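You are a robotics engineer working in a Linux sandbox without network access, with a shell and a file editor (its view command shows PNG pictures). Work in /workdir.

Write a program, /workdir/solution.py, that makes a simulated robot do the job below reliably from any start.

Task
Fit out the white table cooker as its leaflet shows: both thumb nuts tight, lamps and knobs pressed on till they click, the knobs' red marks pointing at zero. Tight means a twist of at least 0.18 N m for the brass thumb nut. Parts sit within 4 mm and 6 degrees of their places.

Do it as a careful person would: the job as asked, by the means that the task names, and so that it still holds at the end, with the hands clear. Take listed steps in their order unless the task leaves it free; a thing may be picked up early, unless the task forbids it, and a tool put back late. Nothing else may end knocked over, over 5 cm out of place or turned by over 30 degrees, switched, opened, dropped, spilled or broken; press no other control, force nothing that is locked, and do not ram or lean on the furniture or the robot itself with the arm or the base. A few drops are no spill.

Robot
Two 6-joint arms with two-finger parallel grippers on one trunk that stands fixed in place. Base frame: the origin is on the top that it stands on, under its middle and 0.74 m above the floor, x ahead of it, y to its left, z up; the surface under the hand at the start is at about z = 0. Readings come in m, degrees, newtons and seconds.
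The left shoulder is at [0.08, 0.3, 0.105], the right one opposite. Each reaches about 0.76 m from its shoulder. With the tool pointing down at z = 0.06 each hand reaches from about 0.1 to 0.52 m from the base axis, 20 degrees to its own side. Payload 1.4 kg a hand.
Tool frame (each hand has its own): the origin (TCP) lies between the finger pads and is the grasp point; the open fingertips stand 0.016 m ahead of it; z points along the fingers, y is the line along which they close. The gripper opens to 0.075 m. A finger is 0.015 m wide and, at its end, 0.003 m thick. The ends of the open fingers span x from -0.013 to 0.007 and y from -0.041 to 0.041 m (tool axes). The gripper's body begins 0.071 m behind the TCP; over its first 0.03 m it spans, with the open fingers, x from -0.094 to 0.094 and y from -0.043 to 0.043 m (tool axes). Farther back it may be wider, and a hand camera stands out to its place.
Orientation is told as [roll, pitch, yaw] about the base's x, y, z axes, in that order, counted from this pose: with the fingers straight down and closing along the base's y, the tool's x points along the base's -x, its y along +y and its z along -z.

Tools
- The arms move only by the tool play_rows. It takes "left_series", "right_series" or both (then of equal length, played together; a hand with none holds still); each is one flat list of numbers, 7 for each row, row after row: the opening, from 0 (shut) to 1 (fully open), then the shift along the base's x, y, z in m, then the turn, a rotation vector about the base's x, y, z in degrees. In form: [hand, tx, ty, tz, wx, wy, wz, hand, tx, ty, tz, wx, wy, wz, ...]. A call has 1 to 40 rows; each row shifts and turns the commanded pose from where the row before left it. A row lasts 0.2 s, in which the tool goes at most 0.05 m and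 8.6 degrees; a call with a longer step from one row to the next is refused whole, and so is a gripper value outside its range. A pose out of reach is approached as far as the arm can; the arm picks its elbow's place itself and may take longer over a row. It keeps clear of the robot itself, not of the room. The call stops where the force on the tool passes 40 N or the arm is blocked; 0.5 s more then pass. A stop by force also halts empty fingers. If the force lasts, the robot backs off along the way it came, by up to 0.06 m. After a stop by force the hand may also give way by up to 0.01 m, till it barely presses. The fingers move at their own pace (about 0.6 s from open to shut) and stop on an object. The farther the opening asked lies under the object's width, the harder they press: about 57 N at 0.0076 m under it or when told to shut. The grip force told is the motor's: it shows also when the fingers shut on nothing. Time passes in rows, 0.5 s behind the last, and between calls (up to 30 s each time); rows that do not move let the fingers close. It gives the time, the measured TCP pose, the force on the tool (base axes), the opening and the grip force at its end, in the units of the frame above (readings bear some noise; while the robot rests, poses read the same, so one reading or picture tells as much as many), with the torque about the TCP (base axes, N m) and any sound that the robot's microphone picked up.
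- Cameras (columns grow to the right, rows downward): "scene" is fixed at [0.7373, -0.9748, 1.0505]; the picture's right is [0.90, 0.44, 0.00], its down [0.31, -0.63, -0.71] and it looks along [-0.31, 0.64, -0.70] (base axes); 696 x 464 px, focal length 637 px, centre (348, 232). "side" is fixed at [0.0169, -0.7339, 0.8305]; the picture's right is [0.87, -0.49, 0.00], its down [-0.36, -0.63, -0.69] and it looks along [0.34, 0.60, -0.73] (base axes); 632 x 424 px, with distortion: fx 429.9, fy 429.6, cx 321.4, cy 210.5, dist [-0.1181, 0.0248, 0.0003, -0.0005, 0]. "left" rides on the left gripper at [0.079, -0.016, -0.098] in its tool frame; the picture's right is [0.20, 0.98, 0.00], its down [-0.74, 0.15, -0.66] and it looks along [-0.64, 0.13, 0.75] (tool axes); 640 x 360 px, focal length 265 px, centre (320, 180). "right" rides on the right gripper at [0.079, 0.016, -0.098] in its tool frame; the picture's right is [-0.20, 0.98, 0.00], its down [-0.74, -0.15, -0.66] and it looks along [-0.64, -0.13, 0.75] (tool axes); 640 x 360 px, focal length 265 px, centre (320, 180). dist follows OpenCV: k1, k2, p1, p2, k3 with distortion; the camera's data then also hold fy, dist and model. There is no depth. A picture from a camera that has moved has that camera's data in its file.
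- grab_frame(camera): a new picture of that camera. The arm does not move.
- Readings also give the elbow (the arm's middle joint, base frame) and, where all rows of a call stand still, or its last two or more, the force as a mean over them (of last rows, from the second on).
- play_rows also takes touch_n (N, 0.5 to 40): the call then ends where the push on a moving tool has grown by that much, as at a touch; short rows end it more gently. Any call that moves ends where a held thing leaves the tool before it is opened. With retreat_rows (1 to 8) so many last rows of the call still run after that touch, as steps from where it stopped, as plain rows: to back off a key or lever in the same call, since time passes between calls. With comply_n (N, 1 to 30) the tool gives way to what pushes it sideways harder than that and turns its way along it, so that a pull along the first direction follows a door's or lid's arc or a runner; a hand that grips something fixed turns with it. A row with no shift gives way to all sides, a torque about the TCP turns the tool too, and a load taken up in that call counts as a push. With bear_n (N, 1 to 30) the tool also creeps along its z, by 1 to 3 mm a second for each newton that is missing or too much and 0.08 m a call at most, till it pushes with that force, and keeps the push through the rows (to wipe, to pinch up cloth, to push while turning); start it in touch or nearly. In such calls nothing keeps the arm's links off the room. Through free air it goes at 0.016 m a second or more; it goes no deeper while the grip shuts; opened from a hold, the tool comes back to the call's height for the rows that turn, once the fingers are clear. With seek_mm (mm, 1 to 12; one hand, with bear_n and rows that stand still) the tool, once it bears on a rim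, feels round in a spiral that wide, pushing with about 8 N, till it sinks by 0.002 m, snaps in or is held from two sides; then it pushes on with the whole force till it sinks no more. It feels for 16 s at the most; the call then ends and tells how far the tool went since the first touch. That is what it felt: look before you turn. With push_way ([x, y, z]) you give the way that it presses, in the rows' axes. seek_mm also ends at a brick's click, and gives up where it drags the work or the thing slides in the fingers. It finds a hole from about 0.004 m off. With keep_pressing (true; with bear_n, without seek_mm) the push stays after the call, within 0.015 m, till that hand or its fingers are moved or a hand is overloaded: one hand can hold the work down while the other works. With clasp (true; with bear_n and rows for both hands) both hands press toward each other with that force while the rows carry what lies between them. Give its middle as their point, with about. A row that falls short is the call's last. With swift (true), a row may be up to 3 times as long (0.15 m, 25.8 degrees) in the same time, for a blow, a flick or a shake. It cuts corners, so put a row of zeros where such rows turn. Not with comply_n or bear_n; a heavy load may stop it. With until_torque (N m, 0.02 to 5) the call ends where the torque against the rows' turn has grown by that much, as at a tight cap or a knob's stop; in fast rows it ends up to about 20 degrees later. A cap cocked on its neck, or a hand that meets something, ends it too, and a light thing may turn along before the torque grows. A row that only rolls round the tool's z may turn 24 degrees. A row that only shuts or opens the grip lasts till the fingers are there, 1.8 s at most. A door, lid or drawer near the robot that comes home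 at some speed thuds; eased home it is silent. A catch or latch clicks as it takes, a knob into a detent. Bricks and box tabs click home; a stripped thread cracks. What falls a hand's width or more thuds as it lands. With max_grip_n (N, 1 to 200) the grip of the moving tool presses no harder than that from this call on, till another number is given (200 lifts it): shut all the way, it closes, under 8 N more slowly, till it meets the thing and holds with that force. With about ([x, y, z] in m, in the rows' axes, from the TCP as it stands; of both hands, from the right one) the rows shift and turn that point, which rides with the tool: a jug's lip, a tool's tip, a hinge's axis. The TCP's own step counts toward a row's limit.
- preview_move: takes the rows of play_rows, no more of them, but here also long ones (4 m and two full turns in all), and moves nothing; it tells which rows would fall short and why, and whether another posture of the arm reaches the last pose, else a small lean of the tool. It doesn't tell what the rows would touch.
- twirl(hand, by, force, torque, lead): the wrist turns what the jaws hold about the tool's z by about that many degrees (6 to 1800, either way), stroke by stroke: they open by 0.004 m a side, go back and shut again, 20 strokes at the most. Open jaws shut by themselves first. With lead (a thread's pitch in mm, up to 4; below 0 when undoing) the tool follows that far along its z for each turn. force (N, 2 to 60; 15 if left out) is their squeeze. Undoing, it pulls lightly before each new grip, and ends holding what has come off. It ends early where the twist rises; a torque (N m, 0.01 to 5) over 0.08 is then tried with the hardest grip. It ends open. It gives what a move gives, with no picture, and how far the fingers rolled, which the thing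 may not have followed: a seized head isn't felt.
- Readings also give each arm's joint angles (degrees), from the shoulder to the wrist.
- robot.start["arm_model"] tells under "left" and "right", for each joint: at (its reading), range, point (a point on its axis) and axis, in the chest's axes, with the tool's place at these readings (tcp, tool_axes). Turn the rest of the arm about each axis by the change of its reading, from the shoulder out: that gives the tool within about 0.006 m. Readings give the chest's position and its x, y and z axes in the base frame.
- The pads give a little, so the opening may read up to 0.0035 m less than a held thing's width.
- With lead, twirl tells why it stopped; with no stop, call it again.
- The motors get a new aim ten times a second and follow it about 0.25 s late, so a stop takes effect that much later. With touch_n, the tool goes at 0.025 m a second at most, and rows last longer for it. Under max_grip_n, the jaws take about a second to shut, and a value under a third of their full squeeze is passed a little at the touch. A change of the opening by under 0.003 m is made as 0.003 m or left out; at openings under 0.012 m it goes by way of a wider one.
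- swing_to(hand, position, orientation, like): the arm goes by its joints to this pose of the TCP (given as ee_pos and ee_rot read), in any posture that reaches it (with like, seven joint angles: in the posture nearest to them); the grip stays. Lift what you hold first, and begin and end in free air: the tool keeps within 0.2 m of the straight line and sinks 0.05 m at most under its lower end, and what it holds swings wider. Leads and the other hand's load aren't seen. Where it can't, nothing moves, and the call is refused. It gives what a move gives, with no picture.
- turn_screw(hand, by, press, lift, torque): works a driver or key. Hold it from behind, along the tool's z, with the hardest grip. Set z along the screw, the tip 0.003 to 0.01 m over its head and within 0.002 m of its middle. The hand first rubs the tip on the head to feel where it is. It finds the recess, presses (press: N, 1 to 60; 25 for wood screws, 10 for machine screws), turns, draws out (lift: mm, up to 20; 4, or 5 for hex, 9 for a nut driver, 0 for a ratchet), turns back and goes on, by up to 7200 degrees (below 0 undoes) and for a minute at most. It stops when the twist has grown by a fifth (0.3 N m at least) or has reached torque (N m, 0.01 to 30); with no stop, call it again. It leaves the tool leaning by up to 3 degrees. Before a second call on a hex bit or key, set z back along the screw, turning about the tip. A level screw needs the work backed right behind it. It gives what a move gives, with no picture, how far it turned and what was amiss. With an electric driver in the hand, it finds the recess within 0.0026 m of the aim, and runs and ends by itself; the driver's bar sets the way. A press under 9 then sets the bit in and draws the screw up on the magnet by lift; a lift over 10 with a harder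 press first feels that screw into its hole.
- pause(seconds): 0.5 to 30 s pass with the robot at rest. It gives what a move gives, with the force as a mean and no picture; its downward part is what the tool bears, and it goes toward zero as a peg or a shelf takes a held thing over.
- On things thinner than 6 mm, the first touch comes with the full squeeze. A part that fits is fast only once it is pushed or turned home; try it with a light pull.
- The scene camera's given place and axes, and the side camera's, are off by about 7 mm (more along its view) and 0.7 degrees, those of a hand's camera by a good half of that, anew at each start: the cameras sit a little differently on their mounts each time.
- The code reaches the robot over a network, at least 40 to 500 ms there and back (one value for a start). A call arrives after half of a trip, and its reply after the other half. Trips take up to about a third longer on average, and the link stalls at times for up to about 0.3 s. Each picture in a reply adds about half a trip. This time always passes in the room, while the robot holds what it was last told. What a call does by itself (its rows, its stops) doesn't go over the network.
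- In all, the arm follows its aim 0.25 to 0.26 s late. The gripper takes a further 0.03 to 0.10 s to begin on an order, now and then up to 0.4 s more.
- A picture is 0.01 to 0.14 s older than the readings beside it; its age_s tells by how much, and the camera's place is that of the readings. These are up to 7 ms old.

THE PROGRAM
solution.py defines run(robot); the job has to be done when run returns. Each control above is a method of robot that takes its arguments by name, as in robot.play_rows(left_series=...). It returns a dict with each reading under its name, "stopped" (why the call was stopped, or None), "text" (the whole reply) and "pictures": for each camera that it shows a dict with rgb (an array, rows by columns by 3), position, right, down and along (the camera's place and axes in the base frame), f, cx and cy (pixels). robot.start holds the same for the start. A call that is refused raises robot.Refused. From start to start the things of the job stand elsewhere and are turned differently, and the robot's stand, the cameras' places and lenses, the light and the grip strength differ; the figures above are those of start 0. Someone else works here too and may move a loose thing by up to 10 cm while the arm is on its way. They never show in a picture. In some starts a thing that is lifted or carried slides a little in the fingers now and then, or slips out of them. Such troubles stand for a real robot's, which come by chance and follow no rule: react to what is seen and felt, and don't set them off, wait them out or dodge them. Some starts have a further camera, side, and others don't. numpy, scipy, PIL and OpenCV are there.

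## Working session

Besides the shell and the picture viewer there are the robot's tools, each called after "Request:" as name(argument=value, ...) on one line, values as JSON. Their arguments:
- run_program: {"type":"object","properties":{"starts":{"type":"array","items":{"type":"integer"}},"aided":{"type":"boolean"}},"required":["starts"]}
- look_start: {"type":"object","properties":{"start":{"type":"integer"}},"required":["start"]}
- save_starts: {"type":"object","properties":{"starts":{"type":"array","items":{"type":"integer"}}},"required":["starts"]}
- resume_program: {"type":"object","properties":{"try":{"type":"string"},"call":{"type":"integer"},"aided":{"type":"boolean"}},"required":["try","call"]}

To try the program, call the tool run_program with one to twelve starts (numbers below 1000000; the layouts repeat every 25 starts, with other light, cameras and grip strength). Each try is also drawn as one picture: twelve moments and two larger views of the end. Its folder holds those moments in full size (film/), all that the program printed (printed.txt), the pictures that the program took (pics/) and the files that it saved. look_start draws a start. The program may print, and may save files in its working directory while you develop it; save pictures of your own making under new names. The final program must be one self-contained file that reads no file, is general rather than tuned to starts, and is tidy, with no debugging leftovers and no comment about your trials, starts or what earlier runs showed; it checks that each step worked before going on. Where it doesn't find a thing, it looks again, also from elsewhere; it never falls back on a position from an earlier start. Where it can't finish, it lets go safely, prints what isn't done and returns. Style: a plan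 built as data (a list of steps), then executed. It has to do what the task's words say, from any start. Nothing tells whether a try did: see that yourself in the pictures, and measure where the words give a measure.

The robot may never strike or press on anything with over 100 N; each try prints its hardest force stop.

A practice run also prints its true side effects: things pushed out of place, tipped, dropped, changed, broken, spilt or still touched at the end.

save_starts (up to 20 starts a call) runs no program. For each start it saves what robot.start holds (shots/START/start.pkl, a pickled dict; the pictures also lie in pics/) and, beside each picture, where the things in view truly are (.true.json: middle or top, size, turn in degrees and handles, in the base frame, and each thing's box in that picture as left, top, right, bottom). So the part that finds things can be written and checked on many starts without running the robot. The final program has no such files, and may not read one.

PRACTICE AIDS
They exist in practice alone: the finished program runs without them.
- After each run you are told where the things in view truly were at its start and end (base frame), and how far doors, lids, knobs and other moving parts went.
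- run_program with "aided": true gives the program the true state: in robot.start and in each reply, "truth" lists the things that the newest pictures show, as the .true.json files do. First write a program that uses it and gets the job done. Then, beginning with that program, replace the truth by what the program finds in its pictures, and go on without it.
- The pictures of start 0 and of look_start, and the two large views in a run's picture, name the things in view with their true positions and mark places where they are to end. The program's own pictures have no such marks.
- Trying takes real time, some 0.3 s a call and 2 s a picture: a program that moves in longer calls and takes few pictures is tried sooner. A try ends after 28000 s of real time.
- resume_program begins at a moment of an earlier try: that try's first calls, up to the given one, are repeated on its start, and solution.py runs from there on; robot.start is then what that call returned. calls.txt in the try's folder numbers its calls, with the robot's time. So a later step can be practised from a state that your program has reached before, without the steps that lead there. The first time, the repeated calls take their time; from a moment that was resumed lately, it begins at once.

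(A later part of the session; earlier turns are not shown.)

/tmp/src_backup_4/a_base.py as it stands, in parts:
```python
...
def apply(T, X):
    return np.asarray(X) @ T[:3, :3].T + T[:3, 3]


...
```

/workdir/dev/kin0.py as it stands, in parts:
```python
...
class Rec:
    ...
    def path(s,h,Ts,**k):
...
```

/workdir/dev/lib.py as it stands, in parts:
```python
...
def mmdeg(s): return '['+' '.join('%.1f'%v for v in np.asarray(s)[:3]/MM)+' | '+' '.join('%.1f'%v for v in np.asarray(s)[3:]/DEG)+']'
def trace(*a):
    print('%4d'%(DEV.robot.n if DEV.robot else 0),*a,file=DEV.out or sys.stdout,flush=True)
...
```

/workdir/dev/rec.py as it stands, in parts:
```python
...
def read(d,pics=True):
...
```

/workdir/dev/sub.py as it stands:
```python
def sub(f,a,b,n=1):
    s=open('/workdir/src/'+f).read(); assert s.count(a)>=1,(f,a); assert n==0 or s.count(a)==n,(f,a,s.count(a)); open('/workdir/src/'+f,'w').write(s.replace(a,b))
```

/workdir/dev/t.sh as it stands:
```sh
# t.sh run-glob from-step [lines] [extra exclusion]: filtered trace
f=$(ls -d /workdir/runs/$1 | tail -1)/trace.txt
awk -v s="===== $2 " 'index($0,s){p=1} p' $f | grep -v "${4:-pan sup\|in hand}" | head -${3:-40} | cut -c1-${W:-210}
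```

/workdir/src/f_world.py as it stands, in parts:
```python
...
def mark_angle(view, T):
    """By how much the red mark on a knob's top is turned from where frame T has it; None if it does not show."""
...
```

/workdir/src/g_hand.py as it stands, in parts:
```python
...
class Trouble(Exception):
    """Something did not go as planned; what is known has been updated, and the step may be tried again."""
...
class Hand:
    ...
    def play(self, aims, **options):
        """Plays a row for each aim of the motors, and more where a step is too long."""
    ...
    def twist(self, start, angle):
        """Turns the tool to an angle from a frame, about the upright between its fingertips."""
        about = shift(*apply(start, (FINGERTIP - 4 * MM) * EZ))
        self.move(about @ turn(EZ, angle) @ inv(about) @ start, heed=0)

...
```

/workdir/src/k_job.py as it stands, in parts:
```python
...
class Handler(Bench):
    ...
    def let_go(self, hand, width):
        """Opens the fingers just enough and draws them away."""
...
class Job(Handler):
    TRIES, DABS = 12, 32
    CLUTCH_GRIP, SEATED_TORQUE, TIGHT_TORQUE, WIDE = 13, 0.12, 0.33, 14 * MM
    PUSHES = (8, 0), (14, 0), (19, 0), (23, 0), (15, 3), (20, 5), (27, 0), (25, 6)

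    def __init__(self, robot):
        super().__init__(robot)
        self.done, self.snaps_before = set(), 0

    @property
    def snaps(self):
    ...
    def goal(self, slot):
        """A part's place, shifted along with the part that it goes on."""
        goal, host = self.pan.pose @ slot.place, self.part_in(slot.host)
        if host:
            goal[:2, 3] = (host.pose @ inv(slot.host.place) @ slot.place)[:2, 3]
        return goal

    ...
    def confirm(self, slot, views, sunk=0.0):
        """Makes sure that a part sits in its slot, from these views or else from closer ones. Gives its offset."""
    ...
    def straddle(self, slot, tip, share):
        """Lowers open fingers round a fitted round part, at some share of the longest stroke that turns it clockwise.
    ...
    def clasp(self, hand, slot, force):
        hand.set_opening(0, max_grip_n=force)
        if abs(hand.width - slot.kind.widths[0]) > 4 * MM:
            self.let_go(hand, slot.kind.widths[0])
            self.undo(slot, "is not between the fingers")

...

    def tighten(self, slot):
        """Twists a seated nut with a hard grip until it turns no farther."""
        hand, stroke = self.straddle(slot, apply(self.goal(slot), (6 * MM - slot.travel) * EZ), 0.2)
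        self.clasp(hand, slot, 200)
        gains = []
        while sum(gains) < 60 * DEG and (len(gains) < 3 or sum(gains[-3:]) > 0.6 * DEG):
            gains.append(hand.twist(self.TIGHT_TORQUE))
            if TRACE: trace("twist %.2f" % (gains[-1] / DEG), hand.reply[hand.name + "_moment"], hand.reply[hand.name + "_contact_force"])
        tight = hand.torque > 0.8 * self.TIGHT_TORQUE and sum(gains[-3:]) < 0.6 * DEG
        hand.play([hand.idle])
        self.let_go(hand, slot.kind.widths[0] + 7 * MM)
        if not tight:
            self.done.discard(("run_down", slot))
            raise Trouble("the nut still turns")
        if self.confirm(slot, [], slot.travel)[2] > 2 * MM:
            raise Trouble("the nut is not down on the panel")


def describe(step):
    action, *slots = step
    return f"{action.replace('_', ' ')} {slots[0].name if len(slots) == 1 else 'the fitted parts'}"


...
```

Request:
resume_program(try="018_start88", call=153)

```text
start 88: the program ran to its end; ended at 504 s after 38 calls; force stops 0; side effects: none; picture: runs/021_start88/film.png
truly, at the start (base frame, m): table cooker pan middle [0.326, -0.01, 0.027], turned 90.0 degrees; support spring middle [0.417, -0.335, 0.018], turned 95.0 degrees; support spring middle [0.439, -0.224, 0.007], turned 175.0 degrees; support spring middle [0.355, -0.353, 0.018], turned -75.0 degrees; cooker element middle [0.229, -0.345, 0.023], turned 180.0 degrees; energy regulator middle [0.449, 0.402, 0.032], turned 90.0 degrees; support spring middle [0.366, -0.315, 0.018], turned 17.0 degrees; support spring middle [0.445, -0.385, 0.018], turned -160.0 degrees; support spring middle [0.486, -0.295, 0.01], turned -72.0 degrees; cooker element middle [0.229, 0.33, 0.023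], turned 180.0 degrees; energy regulator middle [0.449, 0.328, 0.032], turned 90.0 degrees; porcelain terminal block middle [0.464, 0.275, 0.018], turned -166.0 degrees; suppressor capacitor middle [0.482, 0.215, 0.011], turned 0.0 degrees; control panel middle [0.131, -0.01, 0.026], turned 90.0 degrees; brass thumb nut middle [0.359, 0.244, 0.015], turned -90.0 degrees; control knob middle [0.396, 0.345, 0.017], turned -83.0 degrees
truly, at the end (base frame, m): table cooker pan middle [0.326, -0.01, 0.027], turned 90.0 degrees; support spring middle [0.417, -0.335, 0.018], turned 95.0 degrees; support spring middle [0.439, -0.224, 0.007], turned 175.0 degrees; support spring middle [0.355, -0.353, 0.018], turned -75.0 degrees; cooker element middle [0.229, -0.345, 0.023], turned 180.0 degrees; energy regulator middle [0.449, 0.402, 0.032], turned 90.0 degrees; support spring middle [0.366, -0.315, 0.018], turned 17.0 degrees; support spring middle [0.445, -0.385, 0.018], turned -160.0 degrees; support spring middle [0.486, -0.295, 0.01], turned -72.0 degrees; cooker element middle [0.229, 0.33, 0.023], turned -180.0 degrees; energy regulator middle [0.449, 0.328, 0.032], turned 90.0 degrees; porcelain terminal block middle [0.464, 0.275, 0.018], turned -166.0 degrees; suppressor capacitor middle [0.482, 0.215, 0.011], turned 0.0 degrees; control panel middle [0.433, -0.009, 0.038], turned 90.0 degrees; brass thumb nut middle [0.432, -0.176, 0.046], turned 70.0 degrees; control knob middle [0.396, 0.345, 0.017], turned -83.0 degrees
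open []
calls 191 sim 504 real 130 cpu 2
```

```bash
cd /workdir; cut -c1-300 runs/021_start88/trace.txt
```

```text
 156 pan sup 0.91 n 403 [1.7 -1.1 0.3 | 0.1 -0.2 -0.2]
 157 straddle right 245 tilt 0 [-1.1 1.7 1.1 | 0.2 -0.1 0.0]
 159 RAMP aim 4 [-0.5 -0.2 -0.6 | 0.1 0.1 -2.5] [-0.01, 0.18, 0.12] [-0.1, 0.0, -0.8] 0.0241 53.7
 160 RAMP aim 8 [-0.7 -0.5 -0.6 | -0.3 0.2 -6.9] [-0.05, -0.26, 0.16] [-1.7, -0.9, -2.1] 0.0241 53.9
 161 RAMP aim 12 [-0.7 -0.1 -0.6 | -0.2 0.0 -9.8] [-0.03, 0.27, 0.26] [0.8, -1.1, -1.2] 0.0241 54.0
 162 RAMP aim 16 [-0.7 -0.0 -0.6 | -0.1 0.1 -13.6] [-0.07, -0.01, 0.25] [-0.3, -0.5, -1.8] 0.0241 54.8
 163 RAMP aim 20 [-0.7 -0.3 -0.5 | -0.4 0.2 -17.4] [-0.05, -0.04, 0.3] [-1.0, 0.0, -1.0] 0.024 53.9
 164 RAMP aim 24 [-1.0 0.1 -0.6 | -0.3 0.3 -20.9] [-0.12, 0.03, 0.42] [-0.9, -1.1, -1.3] 0.0241 54.5
 165 RAMP aim 28 [-0.9 -0.2 -0.5 | -0.4 0.2 -24.7] [0.1, 0.19, 0.47] [-0.1, -1.0, -0.1] 0.0241 54.4
 166 RAMP aim 32 [-1.1 -0.0 -0.5 | -0.4 0.4 -28.2] [-0.11, -0.02, 0.5] [-2.2, -0.6, -1.9] 0.0241 54.4
 167 RAMP aim 36 [-0.5 0.1 -0.5 | -0.4 0.2 -31.7] [-0.1, 0.06, 0.61] [-1.3, -1.8, -1.3] 0.0241 54.0
 168 RAMP aim 40 [-0.7 0.3 -0.4 | -0.5 0.3 -35.2] [-0.11, -0.06, 0.75] [-0.6, -0.1, -1.5] 0.0241 53.9
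 169 RAMP aim 44 [-0.6 -0.1 -0.7 | -0.5 0.2 -38.7] [-0.02, -0.22, 0.68] [-2.8, -1.2, -1.3] 0.0241 54.1
 170 RAMP aim 48 [-0.9 -0.0 -0.3 | -0.4 0.2 -42.5] [-0.04, 0.06, 0.83] [0.4, -1.0, -1.3] 0.0241 54.1
 171 RAMP aim 52 [-0.4 0.2 -0.7 | -0.5 0.2 -46.1] [-0.1, 0.03, 0.78] [-1.3, -0.3, -0.9] 0.0244 54.1
 172 RAMP aim 56 [-0.1 0.6 -0.7 | -0.2 -0.1 -50.4] [0.01, 0.03, 0.91] [-1.7, -1.5, -0.8] 0.0246 54.1
 173 RAMP aim 60 [-0.4 0.3 -0.7 | -0.3 0.1 -55.3] [-0.01, 0.1, 0.71] [0.4, -0.6, -0.1] 0.0248 54.2
 174 RAMP aim 64 [-1.4 -0.1 -0.7 | -0.2 0.2 -60.1] [0.05, 0.03, 0.54] [-0.8, -1.4, -0.1] 0.0248 54.2
 175 RAMP aim 68 [-1.3 -0.5 -0.5 | -0.2 0.1 -64.7] [-0.05, -0.03, 0.51] [-0.8, 0.0, -0.6] 0.0246 54.3
 176 RAMP aim 72 [-0.7 0.0 -0.7 | 0.1 0.1 -69.3] [-0.07, -0.04, 0.37] [-1.4, -0.2, 0.1] 0.0243 54.2
 177 RAMP aim 76 [0.2 0.5 -0.3 | 0.2 -0.1 -74.1] [0.17, 0.15, 0.24] [0.9, -0.4, 2.2] 0.0238 53.9
 178 RAMP aim 80 [0.7 0.7 -0.2 | 0.4 0.0 -78.4] [-0.06, 0.03, 0.18] [-0.1, 0.0, -0.9] 0.0232 54.7
 179 RAMP aim 84 [1.6 0.8 -0.3 | 0.4 -0.3 -81.1] [0.13, 0.01, 0.44] [2.5, 0.5, 2.1] 0.0229 54.0
 180 RAMP aim 88 [1.8 0.7 0.4 | 0.6 -0.2 -82.8] [0.03, 0.08, 0.69] [1.1, 0.4, 0.0] 0.0229 54.1
 181 RAMP aim 92 [2.3 0.6 0.4 | 1.0 -0.7 -85.6] [-0.02, -0.04, 0.94] [2.5, 0.5, 2.0] 0.0232 54.2
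 182 RAMP aim 96 [2.2 0.5 -0.2 | 0.8 -0.5 -89.1] [0.05, -0.04, 0.95] [1.2, 0.4, 3.2] 0.0232 54.1
 183 RAMP aim 100 [2.8 0.7 0.5 | 1.1 -0.7 -93.2] [-0.03, 0.0, 0.97] [2.9, 0.3, 1.7] 0.0234 54.1
 184 RAMP aim 104 [3.2 0.5 0.5 | 1.2 -0.7 -97.5] [-0.11, 0.05, 0.92] [2.6, 0.1, 0.3] 0.0238 54.3
 185 RAMP aim 108 [3.9 0.2 0.7 | 1.4 -0.7 -102.3] [-0.01, 0.02, 0.85] [2.6, -1.2, 2.0] 0.0241 54.5
 186 RAMP aim 112 [4.5 -0.4 0.3 | 1.7 -0.7 -106.9] [0.19, -0.16, 0.73] [0.9, -0.2, 0.0] 0.0244 54.5
 187 RAMP aim 116 [5.1 -0.9 0.3 | 1.8 -1.0 -111.4] [0.02, -0.03, 0.77] [1.9, -1.2, 1.4] 0.0244 54.0
 188 BACK [5.9 -0.3 0.2 | 2.1 -1.2 -111.2] [-0.14, 0.05, 0.13]
 191 ===== end
```

```bash
cd /workdir; export OMP_NUM_THREADS=1; python3 - <<'E'
import sys; sys.path.insert(0,'dev')
from sub import sub
s=open('src/k_job.py').read()
a=s.index('    def tighten(self, slot):');b=s.index('def describe(step)')
s=s[:a]+'''    def tighten(self, slot):
        """Twists a seated nut with a hard grip, a little at a time, until it resists enough."""
        hand, _ = self.straddle(slot, apply(self.goal(slot), (6 * MM - slot.travel) * EZ), 0.2)
        self.clasp(hand, slot, 200)
        start, angle = hand.tool, 0.0
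        while angle < 64 * DEG and (angle < 8 * DEG or hand.torque < self.TIGHT_TORQUE):
            angle += 4 * DEG
            hand.twist(start, -angle)
            if TRACE: trace("twist", mmdeg(gap(hand.tool, start)), hand.reply[hand.name + "_moment"], hand.width)
        tight = hand.torque >= self.TIGHT_TORQUE
        hand.play([hand.idle])
        self.let_go(hand, slot.kind.widths[0] + 7 * MM)
        if not tight:
            self.done.discard(("run_down", slot))
            raise Trouble("the nut still turns")
        if self.confirm(slot, [], slot.travel)[2] > 2 * MM:
            raise Trouble("the nut is not down on the panel")


'''+s[b:]
s=s.replace('13, 0.12, 0.33, 14 * MM','13, 0.12, 0.48, 14 * MM')
open('src/k_job.py','w').write(s)
E
echo '{"cap":2700}' > dev/cfg.json; python3 -c "
import sys; sys.path.insert(0,'dev')
from lib import *
print(len(PLAN))"; free -m; df -h /workdir | tail -1
```

```text
31
               total        used        free      shared  buff/cache   available
Mem:            3984         392        3514          13         310        3591
Swap:              0           0           0
/dev/vda        252G  7.3G   74G   9% /
```

Request:
run_program(starts=[100,101,102,103,104,105,106,107,108])

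```text
start 100: the program ran to its end; ended at 1957 s after 856 calls; force stops 0; side effects: none; picture: runs/022_start100/film.png
truly, at the start (base frame, m): table cooker pan middle [0.335, -0.005, 0.027], turned 88.0 degrees; support spring middle [0.277, -0.455, 0.01], turned 159.0 degrees; support spring middle [0.41, -0.377, 0.018], turned 119.0 degrees; support spring middle [0.465, -0.37, 0.018], turned -118.0 degrees; cooker element middle [0.229, -0.345, 0.023], turned 180.0 degrees; energy regulator middle [0.463, 0.388, 0.032], turned 111.0 degrees; support spring middle [0.368, -0.355, 0.018], turned -138.0 degrees; support spring middle [0.349, -0.421, 0.018], turned 59.0 degrees; support spring middle [0.449, -0.426, 0.018], turned 131.0 degrees; cooker element middle [0.24, 0.39, 0.023], turned -92.0 degrees; energy regulator middle [0.449, 0.328, 0.032], turned 90.0 degrees; porcelain terminal block middle [0.436, 0.266, 0.018], turned 138.0 degrees; suppressor capacitor middle [0.303, 0.255, 0.019], turned -132.0 degrees; control panel middle [0.131, -0.01, 0.026], turned 90.0 degrees; brass thumb nut middle [0.359, 0.244, 0.015], turned -90.0 degrees; control knob middle [0.381, 0.354, 0.017], turned 90.0 degrees
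truly, at the end (base frame, m): table cooker pan middle [0.335, -0.005, 0.027], turned 88.0 degrees; support spring middle [0.289, -0.147, 0.018], turned -53.0 degrees; support spring middle [0.296, 0.05, 0.018], turned 111.0 degrees; support spring middle [0.375, 0.092, 0.018], turned -24.0 degrees; cooker element middle [0.307, -0.103, 0.043], turned 178.0 degrees; energy regulator middle [0.444, 0.09, 0.032], turned 88.0 degrees; support spring middle [0.3, 0.14, 0.018], turned -20.0 degrees; support spring middle [0.292, -0.057, 0.018], turned -9.0 degrees; support spring middle [0.369, -0.105, 0.018], turned 168.0 degrees; cooker element middle [0.313, 0.094, 0.043], turned 178.0 degrees; energy regulator middle [0.437, -0.107, 0.032], turned 88.0 degrees; porcelain terminal block middle [0.222, -0.001, 0.018], turned 88.0 degrees; suppressor capacitor middle [0.4, -0.007, 0.019], turned 88.0 degrees; control panel middle [0.441, -0.007, 0.037], turned 88.0 degrees; brass thumb nut middle [0.435, -0.174, 0.046], turned 53.0 degrees; control knob middle [0.437, -0.107, 0.052], turned 88.0 degrees
fit right regulator: the part does not go into its place
fit right thumb nut: the thumb nut was not where it had been
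fit right thumb nut: the fingers do not get down round the thumb nut
tighten right thumb nut: the nut still turns
tighten right thumb nut: the nut still turns
open []
calls 856 sim 1957 real 3695 cpu 256

start 101: the program ran to its end; ended at 2603 s after 1411 calls; force stops 0; side effects: none; picture: runs/022_start101/film.png
truly, at the start (base frame, m): table cooker pan middle [0.346, 0.056, 0.027], turned 90.0 degrees; support spring middle [0.398, -0.417, 0.007], turned 174.0 degrees; support spring middle [0.355, -0.347, 0.018], turned -158.0 degrees; support spring middle [0.431, -0.298, 0.018], turned 26.0 degrees; cooker element middle [0.229, -0.295, 0.023], turned 180.0 degrees; energy regulator middle [0.462, 0.465, 0.032], turned -52.0 degrees; support spring middle [0.493, -0.343, 0.007], turned 88.0 degrees; support spring middle [0.357, -0.202, 0.018], turned -101.0 degrees; support spring middle [0.358, -0.29, 0.018], turned 177.0 degrees; cooker element middle [0.229, 0.38, 0.023], turned 180.0 degrees; energy regulator middle [0.454, 0.401, 0.032], turned -170.0 degrees; porcelain terminal block middle [0.456, 0.304, 0.018], turned 90.0 degrees; suppressor capacitor middle [0.275, 0.513, 0.008], turned -2.0 degrees; control panel middle [0.14, 0.016, 0.026], turned 86.0 degrees; brass thumb nut middle [0.406, 0.304, 0.015], turned 150.0 degrees; control knob middle [0.381, 0.404, 0.017], turned 90.0 degrees
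truly, at the end (base frame, m): table cooker pan middle [0.346, 0.056, 0.027], turned 90.0 degrees; cooker element middle [0.319, 0.154, 0.043], turned -179.0 degrees; energy regulator middle [0.452, 0.154, 0.032], turned 90.0 degrees; cooker element middle [0.319, -0.042, 0.043], turned -180.0 degrees; energy regulator middle [0.453, -0.043, 0.032], turned 90.0 degrees; porcelain terminal block middle [0.233, 0.056, 0.018], turned -90.0 degrees; suppressor capacitor middle [0.412, 0.056, 0.019], turned 91.0 degrees; control panel middle [0.452, 0.057, 0.037], turned 90.0 degrees; brass thumb nut middle [0.452, -0.11, 0.046], turned 120.0 degrees; control knob middle [0.381, 0.404, 0.017], turned 90.0 degrees; orange pilot lamp middle [0.317, -0.278, 0.015], turned -177.0 degrees; brass thumb nut middle [0.452, 0.222, 0.046], turned -93.0 degrees; control knob middle [0.366, 0.481, 0.017], turned 88.0 degrees; red pilot lamp middle [0.348, -0.205, 0.015], turned -136.0 degrees; cooker parts board middle [0.301, 0.38, 0.004], turned 90.0 degrees; spring peg board middle [0.302, -0.295, 0.014], turned 90.0 degrees
fit spring 3: the part does not go into its place
fit capacitor: the left arm was stopped: stopped in row 5 (left hand): the held thing left the tool; the commanded pose is now the measured one
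the capacitor has slipped out of the left hand
fit left regulator: the left arm was stopped: stopped in row 5 (left hand): the held thing left the tool; the commanded pose is now the measured one
the energy regulator has slipped out of the left hand
fit right element: the fingers do not get down round the element
fit orange lamp: the fingers do not get down round the orange lamp
fit orange lamp: the part cannot be held as its place needs
fit orange lamp: the part cannot be held as its place needs
fit orange lamp: the part cannot be held as its place needs
fit orange lamp: the part cannot be held as its place needs
fit orange lamp: the part cannot be held as its place needs
fit orange lamp: the part cannot be held as its place needs
fit orange lamp: the part cannot be held as its place needs
fit orange lamp: the part cannot be held as its place needs
fit orange lamp: the part cannot be held as its place needs
fit orange lamp: the part cannot be held as its place needs
fit orange lamp: the part cannot be held as its place needs
open [20, 21, 22, 23, 24, 25, 26, 27, 28, 29, 30]
calls 1411 sim 2603 real 4657 cpu 434

start 102: the program ran to its end; ended at 2011 s after 984 calls; force stops 0; side effects: none; picture: runs/022_start102/film.png
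truly, at the start (base frame, m): table cooker pan middle [0.326, -0.01, 0.027], turned 90.0 degrees; support spring middle [0.46, -0.434, 0.018], turned 17.0 degrees; support spring middle [0.486, -0.239, 0.01], turned 45.0 degrees; support spring middle [0.404, -0.236, 0.01], turned 44.0 degrees; cooker element middle [0.229, -0.345, 0.023], turned 180.0 degrees; energy regulator middle [0.469, 0.433, 0.032], turned -150.0 degrees; support spring middle [0.467, -0.336, 0.018], turned -89.0 degrees; support spring middle [0.348, -0.377, 0.018], turned 158.0 degrees; support spring middle [0.485, -0.392, 0.01], turned -46.0 degrees; cooker element middle [0.229, 0.33, 0.023], turned 180.0 degrees; energy regulator middle [0.449, 0.328, 0.032], turned 90.0 degrees; porcelain terminal block middle [0.486, 0.24, 0.016], turned 166.0 degrees; suppressor capacitor middle [0.407, 0.248, 0.019], turned 90.0 degrees; control panel middle [0.131, -0.01, 0.026], turned 90.0 degrees; brass thumb nut middle [0.359, 0.244, 0.015], turned -90.0 degrees; control knob middle [0.392, 0.348, 0.017], turned 130.0 degrees
truly, at the end (base frame, m): table cooker pan middle [0.326, -0.01, 0.027], turned 90.0 degrees; support spring middle [0.285, -0.154, 0.018], turned -6.0 degrees; support spring middle [0.287, 0.042, 0.018], turned 20.0 degrees; cooker element middle [0.3, -0.109, 0.043], turned 178.0 degrees; energy regulator middle [0.433, -0.107, 0.032], turned 90.0 degrees; support spring middle [0.364, -0.109, 0.018], turned 120.0 degrees; support spring middle [0.364, 0.087, 0.018], turned -127.0 degrees; support spring middle [0.285, -0.064, 0.018], turned 21.0 degrees; cooker element middle [0.302, 0.089, 0.043], turned -180.0 degrees; energy regulator middle [0.433, 0.088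, 0.032], turned 90.0 degrees; porcelain terminal block middle [0.215, -0.011, 0.018], turned 90.0 degrees; suppressor capacitor middle [0.393, -0.01, 0.019], turned 90.0 degrees; control panel middle [0.433, -0.01, 0.037], turned 90.0 degrees; brass thumb nut middle [0.432, -0.176, 0.046], turned -70.0 degrees; control knob middle [0.433, -0.107, 0.052], turned 91.0 degrees; orange pilot lamp middle [0.433, -0.038, 0.036], turned 24.0 degrees
fit spring 3: the fingers do not get down round the support spring
fit capacitor: the left arm was stopped: stopped in row 3 (left hand): the held thing left the tool; the commanded pose is now the measured one
fit right regulator: the fingers do not get down round the energy regulator
fit right regulator: the part does not go into its place
tighten right thumb nut: the nut still turns
tighten right thumb nut: the nut still turns
open []
calls 984 sim 2011 real 3764 cpu 239

start 103: the program ran to its end; ended at 2195 s after 918 calls; force stops 0; side effects: none; picture: runs/022_start103/film.png
truly, at the start (base frame, m): table cooker pan middle [0.333, 0.004, 0.027], turned 90.0 degrees; support spring middle [0.311, -0.455, 0.01], turned -78.0 degrees; support spring middle [0.212, -0.455, 0.01], turned -12.0 degrees; support spring middle [0.425, -0.33, 0.018], turned -44.0 degrees; cooker element middle [0.229, -0.345, 0.023], turned 180.0 degrees; energy regulator middle [0.449, 0.402, 0.032], turned 90.0 degrees; support spring middle [0.408, -0.442, 0.018], turned -12.0 degrees; support spring middle [0.361, -0.306, 0.018], turned 96.0 degrees; support spring middle [0.353, -0.463, 0.007], turned 2.0 degrees; cooker element middle [0.229, 0.33, 0.023], turned 180.0 degrees; energy regulator middle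 [0.449, 0.328, 0.032], turned 90.0 degrees; porcelain terminal block middle [0.456, 0.254, 0.018], turned 90.0 degrees; suppressor capacitor middle [0.407, 0.248, 0.019], turned 90.0 degrees; control panel middle [0.134, -0.002, 0.026], turned 90.0 degrees; brass thumb nut middle [0.359, 0.244, 0.015], turned -90.0 degrees; control knob middle [0.381, 0.354, 0.017], turned 90.0 degrees
truly, at the end (base frame, m): table cooker pan middle [0.333, 0.004, 0.027], turned 90.0 degrees; support spring middle [0.293, -0.049, 0.018], turned -59.0 degrees; support spring middle [0.293, -0.139, 0.018], turned 57.0 degrees; support spring middle [0.292, 0.056, 0.018], turned -171.0 degrees; cooker element middle [0.308, -0.096, 0.043], turned 180.0 degrees; energy regulator middle [0.44, 0.102, 0.032], turned 90.0 degrees; support spring middle [0.37, 0.101, 0.018], turned -27.0 degrees; support spring middle [0.372, -0.095, 0.018], turned -6.0 degrees; cooker element middle [0.307, 0.102, 0.043], turned -179.0 degrees; energy regulator middle [0.44, -0.094, 0.032], turned 90.0 degrees; porcelain terminal block middle [0.221, 0.004, 0.018], turned -90.0 degrees; suppressor capacitor middle [0.399, 0.005, 0.019], turned 90.0 degrees; control panel middle [0.438, 0.006, 0.037], turned 90.0 degrees; brass thumb nut middle [0.44, -0.161, 0.046], turned 107.0 degrees; control knob middle [0.44, -0.094, 0.052], turned 90.0 degrees; orange pilot lamp middle [0.439, -0.022, 0.036], turned 137.0 degrees
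fit spring 5: the support spring was not where it had been
fit spring 6: the fingers do not get down round the support spring
tighten left thumb nut: the nut still turns
tighten left thumb nut: the nut still turns
open []
calls 918 sim 2195 real 4168 cpu 278

start 104: the program ran to its end; ended at 2299 s after 1263 calls; force stops 0; side effects: none; picture: runs/022_start104/film.png
truly, at the start (base frame, m): table cooker pan middle [0.326, 0.04, 0.027], turned 90.0 degrees; support spring middle [0.43, -0.267, 0.018], turned -127.0 degrees; support spring middle [0.356, -0.257, 0.018], turned -101.0 degrees; support spring middle [0.461, -0.187, 0.01], turned 91.0 degrees; cooker element middle [0.229, -0.295, 0.023], turned 180.0 degrees; energy regulator middle [0.489, 0.493, 0.03], turned 170.0 degrees; support spring middle [0.431, -0.411, 0.007], turned -2.0 degrees; support spring middle [0.348, -0.198, 0.018], turned -171.0 degrees; support spring middle [0.43, -0.362, 0.018], turned 88.0 degrees; cooker element middle [0.231, 0.396, 0.023], turned 179.0 degrees; energy regulator middle [0.442, 0.408, 0.032], turned 84.0 degrees; porcelain terminal block middle [0.448, 0.298, 0.018], turned -124.0 degrees; suppressor capacitor middle [0.408, 0.311, 0.019], turned 89.0 degrees; control panel middle [0.128, 0.019, 0.026], turned 87.0 degrees; brass thumb nut middle [0.36, 0.308, 0.015], turned -91.0 degrees; control knob middle [0.383, 0.417, 0.017], turned 89.0 degrees
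truly, at the end (base frame, m): table cooker pan middle [0.326, 0.04, 0.027], turned 90.0 degrees; support spring middle [0.363, 0.139, 0.018], turned -18.0 degrees; support spring middle [0.285, -0.103, 0.018], turned -32.0 degrees; support spring middle [0.285, 0.093, 0.018], turned 68.0 degrees; cooker element middle [0.301, 0.139, 0.043], turned 179.0 degrees; energy regulator middle [0.432, 0.137, 0.032], turned 90.0 degrees; support spring middle [0.365, -0.058, 0.018], turned 52.0 degrees; support spring middle [0.285, -0.013, 0.018], turned -155.0 degrees; cooker element middle [0.301, -0.057, 0.043], turned 179.0 degrees; energy regulator middle [0.433, -0.059, 0.032], turned 90.0 degrees; porcelain terminal block middle [0.214, 0.04, 0.018], turned 90.0 degrees; suppressor capacitor middle [0.392, 0.04, 0.019], turned -90.0 degrees; control panel middle [0.431, 0.041, 0.037], turned 90.0 degrees; brass thumb nut middle [0.432, -0.126, 0.046], turned -118.0 degrees; control knob middle [0.384, 0.418, 0.017], turned 89.0 degrees; orange pilot lamp middle [0.431, 0.013, 0.036], turned -81.0 degrees
fit spring 3: the fingers do not get down round the support spring
fit spring 6: the fingers do not get down round the support spring
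fit spring 6: the support spring was not where it had been
fit terminal block: the fingers do not get down round the terminal block
fit right element: the fingers do not get down round the element
fit left element: the fingers do not get down round the element
fit red lamp: the red lamp does not sit in its place
fit red lamp: the part cannot be held as its place needs
fit red lamp: the part cannot be held as its place needs
fit red lamp: the part cannot be held as its place needs
fit red lamp: the part cannot be held as its place needs
fit red lamp: the part cannot be held as its place needs
fit red lamp: the part cannot be held as its place needs
fit red lamp: the part cannot be held as its place needs
fit red lamp: the part cannot be held as its place needs
fit red lamp: the part cannot be held as its place needs
fit red lamp: the part cannot be held as its place needs
fit red lamp: the part cannot be held as its place needs
open [22, 23, 24, 25, 26, 27, 28, 29, 30]
calls 1263 sim 2299 real 4244 cpu 365

start 105: the program ran to its end; ended at 1984 s after 1083 calls; force stops 0; side effects: none; picture: runs/022_start105/film.png
truly, at the start (base frame, m): table cooker pan middle [0.326, -0.01, 0.027], turned 90.0 degrees; support spring middle [0.378, -0.338, 0.018], turned 31.0 degrees; support spring middle [0.369, -0.454, 0.01], turned -36.0 degrees; support spring middle [0.447, -0.323, 0.018], turned -90.0 degrees; cooker element middle [0.229, -0.345, 0.023], turned 180.0 degrees; energy regulator middle [0.483, 0.373, 0.03], turned 150.0 degrees; support spring middle [0.454, -0.455, 0.01], turned -154.0 degrees; support spring middle [0.371, -0.394, 0.018], turned 140.0 degrees; support spring middle [0.468, -0.382, 0.018], turned 40.0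 degrees; cooker element middle [0.229, 0.33, 0.023], turned 180.0 degrees; energy regulator middle [0.472, 0.316, 0.032], turned -171.0 degrees; porcelain terminal block middle [0.456, 0.254, 0.018], turned 90.0 degrees; suppressor capacitor middle [0.407, 0.248, 0.019], turned 90.0 degrees; control panel middle [0.131, -0.01, 0.026], turned 90.0 degrees; brass thumb nut middle [0.359, 0.244, 0.015], turned -90.0 degrees; control knob middle [0.37, 0.348, 0.017], turned -159.0 degrees
truly, at the end (base frame, m): table cooker pan middle [0.326, -0.01, 0.027], turned 90.0 degrees; cooker element middle [0.3, -0.109, 0.043], turned -179.0 degrees; energy regulator middle [0.431, 0.088, 0.032], turned 90.0 degrees; cooker element middle [0.3, 0.089, 0.043], turned -179.0 degrees; energy regulator middle [0.432, -0.108, 0.032], turned 90.0 degrees; porcelain terminal block middle [0.214, -0.009, 0.018], turned -91.0 degrees; suppressor capacitor middle [0.392, -0.01, 0.019], turned -90.0 degrees; control panel middle [0.432, -0.011, 0.037], turned 90.0 degrees; brass thumb nut middle [0.432, -0.176, 0.046], turned -91.0 degrees; control knob middle [0.37, 0.348, 0.017], turned -159.0 degrees; orange pilot lamp middle [0.32, -0.331, 0.015], turned 158.0 degrees; brass thumb nut middle [0.432, 0.156, 0.046], turned -30.0 degrees; control knob middle [0.375, 0.434, 0.017], turned 113.0 degrees; red pilot lamp middle [0.357, -0.269, 0.022], turned -7.0 degrees; spring peg board middle [0.301, -0.345, 0.014], turned 90.0 degrees; cooker parts board middle [0.301, 0.33, 0.004], turned 90.0 degrees
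fit right regulator: the part does not go into its place
fit orange lamp: the fingers do not get down round the orange lamp
fit orange lamp: the part cannot be held as its place needs
fit orange lamp: the part cannot be held as its place needs
fit orange lamp: the part cannot be held as its place needs
fit orange lamp: the part cannot be held as its place needs
fit orange lamp: the part cannot be held as its place needs
fit orange lamp: the part cannot be held as its place needs
fit orange lamp: the part cannot be held as its place needs
fit orange lamp: the part cannot be held as its place needs
fit orange lamp: the part cannot be held as its place needs
fit orange lamp: the part cannot be held as its place needs
fit orange lamp: the part cannot be held as its place needs
open [20, 21, 22, 23, 24, 25, 26, 27, 28, 29, 30]
calls 1083 sim 1984 real 3702 cpu 333

start 106: the program ran to its end; ended at 2097 s after 973 calls; force stops 0; side effects: none; picture: runs/022_start106/film.png
truly, at the start (base frame, m): table cooker pan middle [0.326, -0.007, 0.027], turned 90.0 degrees; support spring middle [0.499, -0.394, 0.007], turned 91.0 degrees; support spring middle [0.438, -0.467, 0.007], turned -172.0 degrees; support spring middle [0.356, -0.375, 0.018], turned -102.0 degrees; cooker element middle [0.229, -0.345, 0.023], turned 180.0 degrees; energy regulator middle [0.486, 0.447, 0.028], turned 66.0 degrees; support spring middle [0.471, -0.468, 0.007], turned 174.0 degrees; support spring middle [0.437, -0.382, 0.018], turned -140.0 degrees; support spring middle [0.39, -0.467, 0.007], turned -174.0 degrees; cooker element middle [0.229, 0.33, 0.023], turned 180.0 degrees; energy regulator middle [0.439, 0.358, 0.032], turned 161.0 degrees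; porcelain terminal block middle [0.456, 0.254, 0.018], turned 90.0 degrees; suppressor capacitor middle [0.407, 0.248, 0.019], turned 90.0 degrees; control panel middle [0.131, -0.01, 0.026], turned 90.0 degrees; brass thumb nut middle [0.359, 0.244, 0.015], turned -90.0 degrees; control knob middle [0.381, 0.354, 0.017], turned 90.0 degrees
truly, at the end (base frame, m): table cooker pan middle [0.326, -0.007, 0.027], turned 90.0 degrees; support spring middle [0.364, 0.09, 0.018], turned -143.0 degrees; support spring middle [0.286, -0.151, 0.018], turned 113.0 degrees; support spring middle [0.285, 0.135, 0.018], turned -80.0 degrees; cooker element middle [0.299, -0.106, 0.043], turned -179.0 degrees; energy regulator middle [0.431, 0.09, 0.032], turned 90.0 degrees; support spring middle [0.364, -0.106, 0.018], turned -142.0 degrees; support spring middle [0.286, 0.046, 0.018], turned -155.0 degrees; support spring middle [0.286, -0.06, 0.018], turned -68.0 degrees; cooker element middle [0.298, 0.09, 0.043], turned 180.0 degrees; energy regulator middle [0.432, -0.106, 0.032], turned 90.0 degrees; porcelain terminal block middle [0.215, -0.007, 0.018], turned -90.0 degrees; suppressor capacitor middle [0.392, -0.008, 0.019], turned -90.0 degrees; control panel middle [0.432, -0.008, 0.037], turned 90.0 degrees; brass thumb nut middle [0.433, -0.173, 0.046], turned 30.0 degrees; control knob middle [0.432, -0.106, 0.052], turned 91.0 degrees
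fit capacitor: the left arm was stopped: stopped in row 3 (left hand): the held thing left the tool; the commanded pose is now the measured one
fit left regulator: the fingers do not get down round the energy regulator
fit left regulator: the fingers do not get down round the energy regulator
open []
calls 973 sim 2097 real 4029 cpu 326

start 107: the program ran to its end; ended at 2179 s after 995 calls; force stops 0; side effects: none; picture: runs/022_start107/film.png
truly, at the start (base frame, m): table cooker pan middle [0.326, -0.01, 0.027], turned 90.0 degrees; support spring middle [0.376, -0.454, 0.01], turned -150.0 degrees; support spring middle [0.475, -0.351, 0.018], turned 81.0 degrees; support spring middle [0.424, -0.228, 0.007], turned -177.0 degrees; cooker element middle [0.229, -0.345, 0.023], turned 180.0 degrees; energy regulator middle [0.47, 0.4, 0.032], turned -78.0 degrees; support spring middle [0.467, -0.225, 0.007], turned -2.0 degrees; support spring middle [0.21, -0.467, 0.007], turned -176.0 degrees; support spring middle [0.395, -0.224, 0.007], turned 175.0 degrees; cooker element middle [0.229, 0.33, 0.023], turned 180.0 degrees; energy regulator middle [0.493, 0.318, 0.028], turned -82.0 degrees; porcelain terminal block middle [0.456, 0.254, 0.018], turned 90.0 degrees; suppressor capacitor middle [0.42, 0.345, 0.019], turned 94.0 degrees; control panel middle [0.131, -0.01, 0.026], turned 90.0 degrees; brass thumb nut middle [0.359, 0.244, 0.015], turned -90.0 degrees; control knob middle [0.381, 0.354, 0.017], turned 90.0 degrees
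truly, at the end (base frame, m): table cooker pan middle [0.326, -0.01, 0.027], turned 90.0 degrees; support spring middle [0.286, 0.043, 0.018], turned -22.0 degrees; support spring middle [0.287, 0.132, 0.018], turned -22.0 degrees; support spring middle [0.364, 0.088, 0.018], turned -53.0 degrees; cooker element middle [0.3, -0.109, 0.043], turned 180.0 degrees; energy regulator middle [0.432, -0.107, 0.032], turned 90.0 degrees; support spring middle [0.285, -0.154, 0.018], turned -66.0 degrees; support spring middle [0.364, -0.109, 0.018], turned 141.0 degrees; support spring middle [0.286, -0.064, 0.018], turned 35.0 degrees; cooker element middle [0.301, 0.088, 0.043], turned -180.0 degrees; energy regulator middle [0.431, 0.089, 0.032], turned 90.0 degrees; porcelain terminal block middle [0.213, -0.009, 0.018], turned -90.0 degrees; suppressor capacitor middle [0.391, -0.01, 0.019], turned -90.0 degrees; control panel middle [0.432, -0.009, 0.037], turned 90.0 degrees; brass thumb nut middle [0.432, 0.156, 0.046], turned 136.0 degrees; control knob middle [0.432, -0.107, 0.052], turned 91.0 degrees
fit spring 3: the support spring was not where it had been
fit spring 3: the support spring was not where it had been
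tighten right thumb nut: the nut still turns
tighten left thumb nut: the nut still turns
fit orange lamp: the orange lamp was not where it had been
fit right knob: the knob lay otherwise than it had seemed
open []
calls 995 sim 2179 real 4271 cpu 373

start 108: the program ran to its end; ended at 2019 s after 925 calls; force stops 0; side effects: none; picture: runs/022_start108/film.png
truly, at the start (base frame, m): table cooker pan middle [0.337, -0.011, 0.027], turned 90.0 degrees; support spring middle [0.413, -0.419, 0.018], turned -40.0 degrees; support spring middle [0.475, -0.371, 0.018], turned 129.0 degrees; support spring middle [0.349, -0.247, 0.018], turned 43.0 degrees; cooker element middle [0.229, -0.345, 0.023], turned 180.0 degrees; energy regulator middle [0.491, 0.432, 0.029], turned -153.0 degrees; support spring middle [0.449, -0.464, 0.007], turned -8.0 degrees; support spring middle [0.254, -0.224, 0.007], turned -178.0 degrees; support spring middle [0.336, -0.455, 0.01], turned -47.0 degrees; cooker element middle [0.229, 0.33, 0.023], turned -180.0 degrees; energy regulator middle [0.419, 0.278, 0.032], turned 43.0 degrees; porcelain terminal block middle [0.5, 0.237, 0.011], turned 82.0 degrees; suppressor capacitor middle [0.463, 0.381, 0.019], turned -17.0 degrees; control panel middle [0.133, -0.027, 0.026], turned 95.0 degrees; brass thumb nut middle [0.359, 0.244, 0.015], turned -90.0 degrees; control knob middle [0.388, 0.365, 0.017], turned 125.0 degrees
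truly, at the end (base frame, m): table cooker pan middle [0.337, -0.011, 0.027], turned 90.0 degrees; support spring middle [0.374, 0.087, 0.018], turned -128.0 degrees; support spring middle [0.297, 0.041, 0.018], turned 50.0 degrees; support spring middle [0.297, 0.132, 0.018], turned 31.0 degrees; cooker element middle [0.31, -0.11, 0.043], turned 180.0 degrees; energy regulator middle [0.442, 0.088, 0.032], turned 90.0 degrees; support spring middle [0.374, -0.109, 0.018], turned -22.0 degrees; support spring middle [0.297, -0.153, 0.018], turned 97.0 degrees; support spring middle [0.297, -0.065, 0.018], turned 29.0 degrees; cooker element middle [0.312, 0.089, 0.043], turned 180.0 degrees; energy regulator middle [0.442, -0.108, 0.032], turned 90.0 degrees; porcelain terminal block middle [0.224, -0.01, 0.018], turned 90.0 degrees; suppressor capacitor middle [0.403, -0.011, 0.019], turned -91.0 degrees; control panel middle [0.444, -0.011, 0.037], turned 90.0 degrees; brass thumb nut middle [0.443, -0.177, 0.046], turned 103.0 degrees; control knob middle [0.442, -0.108, 0.052], turned 92.0 degrees
fit right regulator: the part does not go into its place
open []
calls 925 sim 2019 real 3829 cpu 291
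```

View /workdir/runs/022_start100/film.png

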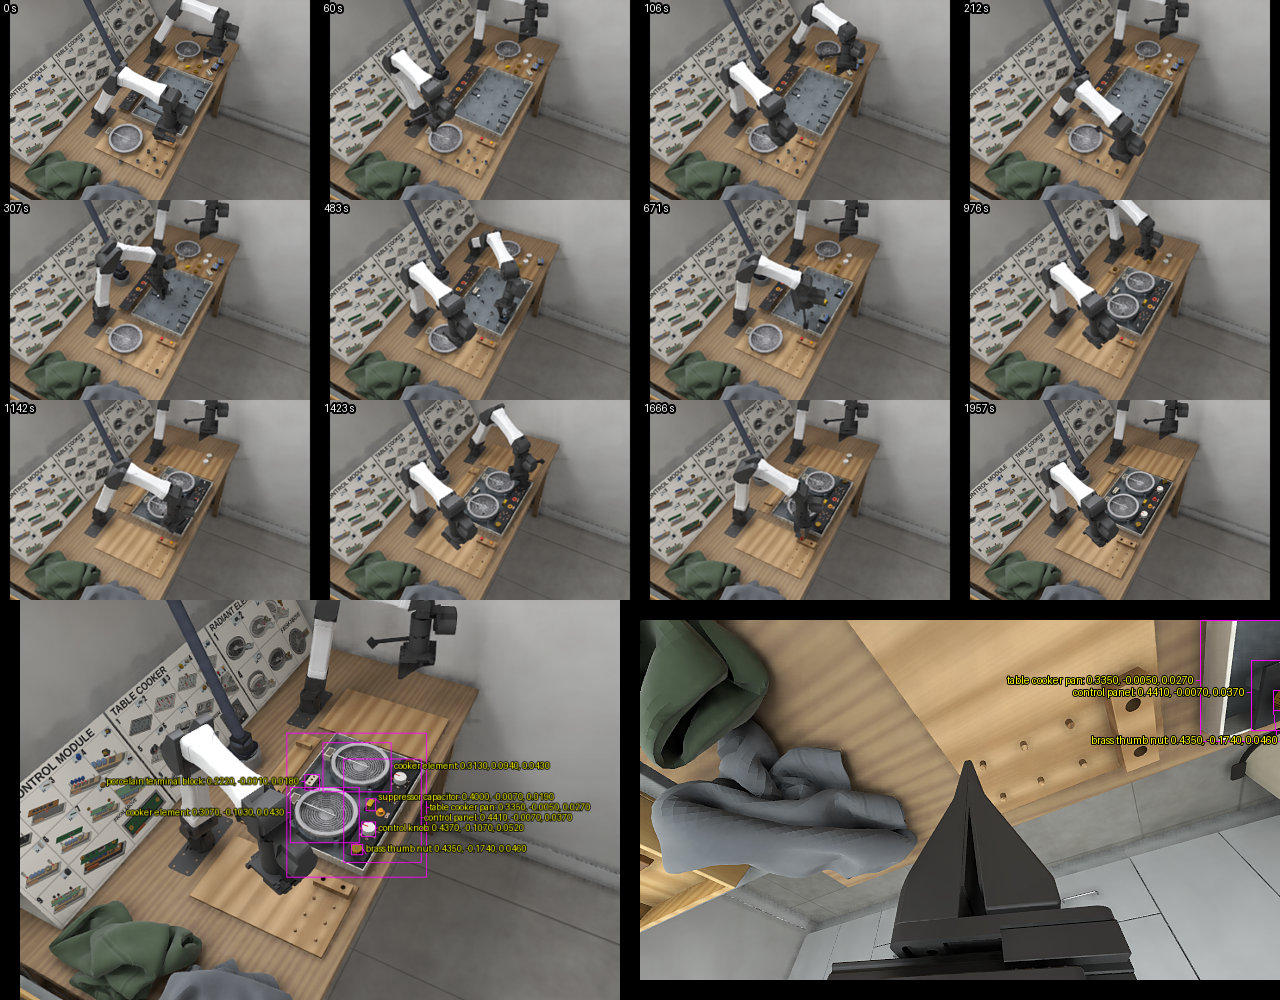

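```bash
cd /workdir; cp -r src /tmp/src_backup_5; W=200 sh dev/t.sh 022_start101 20 70 "pan sup\|in hand"
```

```text
 893 ===== 20 fit orange lamp try 1 t 1908 real 3728
 906 rescan [ 0.411 -0.301] missing [] ['#201', '#202', '#203', '#204', '#205', '#206']
 912 inspect orange lamp (np.float64(0.68), '[-0.6 -0.5 -0.0 | 0.7 -0.0 -1.9]', array([ 0.98 , -0.023,  0.196])) ['#207', '#208', '#209']
 912 plan orange lamp ['-9.00 right', '-9.00 left', '0.66 right'] tilt 11
 914 track orange lamp sup 0.73/0.75 n 65 mean 2.2 merit 0.96 moved [-0.9 1.1 -0.0 | 0.0 0.0 -1.5] #210
 915 grip off [2.7 -0.2 0.5 | 0.1 0.1 -0.2]
 917 grip off [-0.4 0.1 -2.4 | 0.2 -0.0 -0.0]
 919 grip off [-2.4 1.0 -2.2 | -0.2 -0.2 -0.0]
 920 TROUBLE the fingers do not get down round the orange lamp 
 920 ===== 20 fit orange lamp try 2 t 1962 real 3791
 926 inspect orange lamp (np.float64(0.67), '[0.9 -1.0 0.1 | -0.5 0.0 1.7]', array([ 0.98 , -0.015,  0.196])) ['#211', '#212', '#213']
 926 plan orange lamp ['-9.00 right', '-9.00 left', '0.65 right'] tilt 11
 928 track orange lamp sup 0.77/0.78 n 59 mean 2.5 merit 1.02 moved [-0.6 0.8 -0.0 | 0.0 0.0 -1.7] #214
 929 grip off [-1.1 0.8 -0.6 | -0.0 -0.2 0.2]
 930 width 14.8 of 15.0 force 28 [-0.3 -0.1 1.2 | 0.0 -0.1 0.3]
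 932 track orange lamp sup 0.78/0.78 n 50 mean 3.2 merit 1.09 moved [-1.2 -0.3 0.9 | 0.2 2.9 1.3] #215
 932 goal quality -12.84
 932 stopover 1.0 [ 0.412 -0.28   0.011]
 937 track orange lamp sup 0.10/0.78 n 79 mean 2.3 merit 0.93 moved [-5.2 -4.0 0.1 | 0.0 -0.0 -6.6] #216
 937 plan orange lamp ['0.58 right', '-9.00 left', '0.66 right'] tilt 4
 939 track orange lamp sup 0.84/0.83 n 80 mean 3.1 merit 1.14 moved [0.1 0.8 -0.0 | 0.0 -0.0 0.5] #217
 940 grip off [-0.2 -0.3 0.6 | 0.3 0.0 -0.0]
 941 width 14.8 of 15.0 force 27 [-0.1 -1.6 1.2 | 0.7 0.2 -0.0]
 943 track orange lamp sup 0.90/0.90 n 59 mean 3.4 merit 1.23 moved [1.3 1.4 1.4 | 2.9 -0.4 -2.7] #218
 943 goal quality -11.68
 943 stopover 1.0 [ 0.412 -0.28   0.011]
 948 track orange lamp sup 0.48/0.81 n 91 mean 2.8 merit 1.06 moved [-2.0 -2.1 0.0 | 0.0 -0.0 -5.2] #219
 948 plan orange lamp ['0.62 right', '-9.00 left', '0.66 right'] tilt 4
 950 track orange lamp sup 0.84/0.85 n 83 mean 3.0 merit 1.15 moved [-0.0 0.8 -0.0 | 0.0 -0.0 -1.7] #220
 951 grip off [-1.1 -0.7 -0.0 | 0.1 -0.1 0.0]
 952 width 14.3 of 15.0 force 28 [-1.2 -0.5 1.8 | 0.1 0.1 0.1]
 954 track orange lamp sup 0.90/0.90 n 50 mean 3.6 merit 1.24 moved [0.0 2.3 1.4 | 3.0 -1.2 1.9] #221
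 954 goal quality -11.71
 954 stopover 1.0 [ 0.312 -0.26   0.011]
 959 track orange lamp sup 0.81/0.84 n 71 mean 2.8 merit 1.10 moved [-0.8 -2.7 0.0 | 0.0 -0.0 2.7] #222
 959 plan orange lamp ['0.50 right', '-9.00 left', '0.66 right'] tilt 4
 961 track orange lamp sup 0.86/0.87 n 81 mean 2.9 merit 1.15 moved [0.0 1.1 0.0 | 0.0 -0.0 -1.0] #223
 962 grip off [-0.3 0.4 0.1 | 0.1 -0.1 -0.2]
 963 width 14.8 of 15.0 force 28 [0.0 0.3 1.5 | 0.0 -0.1 0.0]
 965 track orange lamp sup 0.89/0.90 n 56 mean 3.4 merit 1.22 moved [-0.1 2.2 1.1 | 2.5 -0.4 1.0] #224
 965 goal quality -11.68
 965 stopover 1.0 [ 0.312 -0.26   0.011]
 970 track orange lamp sup 0.36/0.83 n 72 mean 2.9 merit 1.10 moved [-3.1 -1.5 0.1 | 0.0 -0.0 -0.5] #225
 970 TROUBLE the part cannot be held as its place needs 
 970 ===== 20 fit orange lamp try 3 t 2039 real 3896
 970 plan orange lamp ['0.62 right', '-9.00 left', '0.66 right'] tilt 4
 972 track orange lamp sup 0.88/0.87 n 80 mean 2.9 merit 1.17 moved [-0.2 -0.2 0.0 | 0.0 -0.0 0.3] #226
 973 grip off [-0.4 -0.6 0.1 | 0.2 -0.2 0.0]
 974 width 14.8 of 15.0 force 26 [-0.0 -1.6 1.5 | 0.4 0.2 0.2]
 976 track orange lamp sup 0.89/0.89 n 60 mean 3.3 merit 1.20 moved [1.5 1.6 1.2 | 2.7 0.1 -3.6] #227
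 976 goal quality -11.67
 976 stopover 1.0 [ 0.312 -0.26   0.011]
 981 track orange lamp sup 0.28/0.88 n 90 mean 2.9 merit 1.10 moved [-4.7 0.1 0.0 | 0.0 -0.0 -8.3] #228
 981 plan orange lamp ['0.62 right', '-9.00 left', '0.66 right'] tilt 4
 983 track orange lamp sup 0.89/0.90 n 80 mean 2.8 merit 1.17 moved [-0.3 -0.3 0.0 | 0.0 -0.0 -0.7] #229
 984 grip off [-0.1 -0.2 -0.0 | 0.3 -0.0 0.1]
 985 width 14.8 of 15.0 force 27 [0.5 -0.6 1.3 | 0.2 0.3 0.3]
 987 track orange lamp sup 0.90/0.91 n 59 mean 3.8 merit 1.27 moved [1.5 2.0 1.3 | 2.8 -0.7 -2.2] #230
 987 goal quality -11.68
 987 stopover 1.0 [ 0.312 -0.26   0.011]
 992 track orange lamp sup 0.79/0.83 n 82 mean 2.9 merit 1.11 moved [-2.0 -0.1 0.0 | 0.0 -0.0 -3.7] #231
 992 plan orange lamp ['0.62 right', '-9.00 left', '0.66 right'] tilt 4
 994 track orange lamp sup 0.85/0.87 n 80 mean 3.0 merit 1.17 moved [-0.2 -0.4 0.0 | 0.0 -0.0 -0.1] #232
 995 grip off [1.0 -0.1 0.3 | 0.1 -0.1 -0.3]
 996 width 14.8 of 15.0 force 27 [0.6 -0.5 1.6 | 0.1 -0.1 -0.3]
 998 track orange lamp sup 0.92/0.91 n 52 mean 3.8 merit 1.28 moved [-0.4 2.0 1.3 | 2.7 -0.8 2.3] #233
 998 goal quality -11.69
 998 stopover 1.0 [ 0.312 -0.26   0.011]
1003 track orange lamp sup 0.85/0.85 n 82 mean 2.8 merit 1.13 moved [-1.8 -1.3 0.0 | 0.0 -0.0 0.5] #234
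1003 plan orange lamp ['0.62 right', '-9.00 left', '0.66 right'] tilt 4
```

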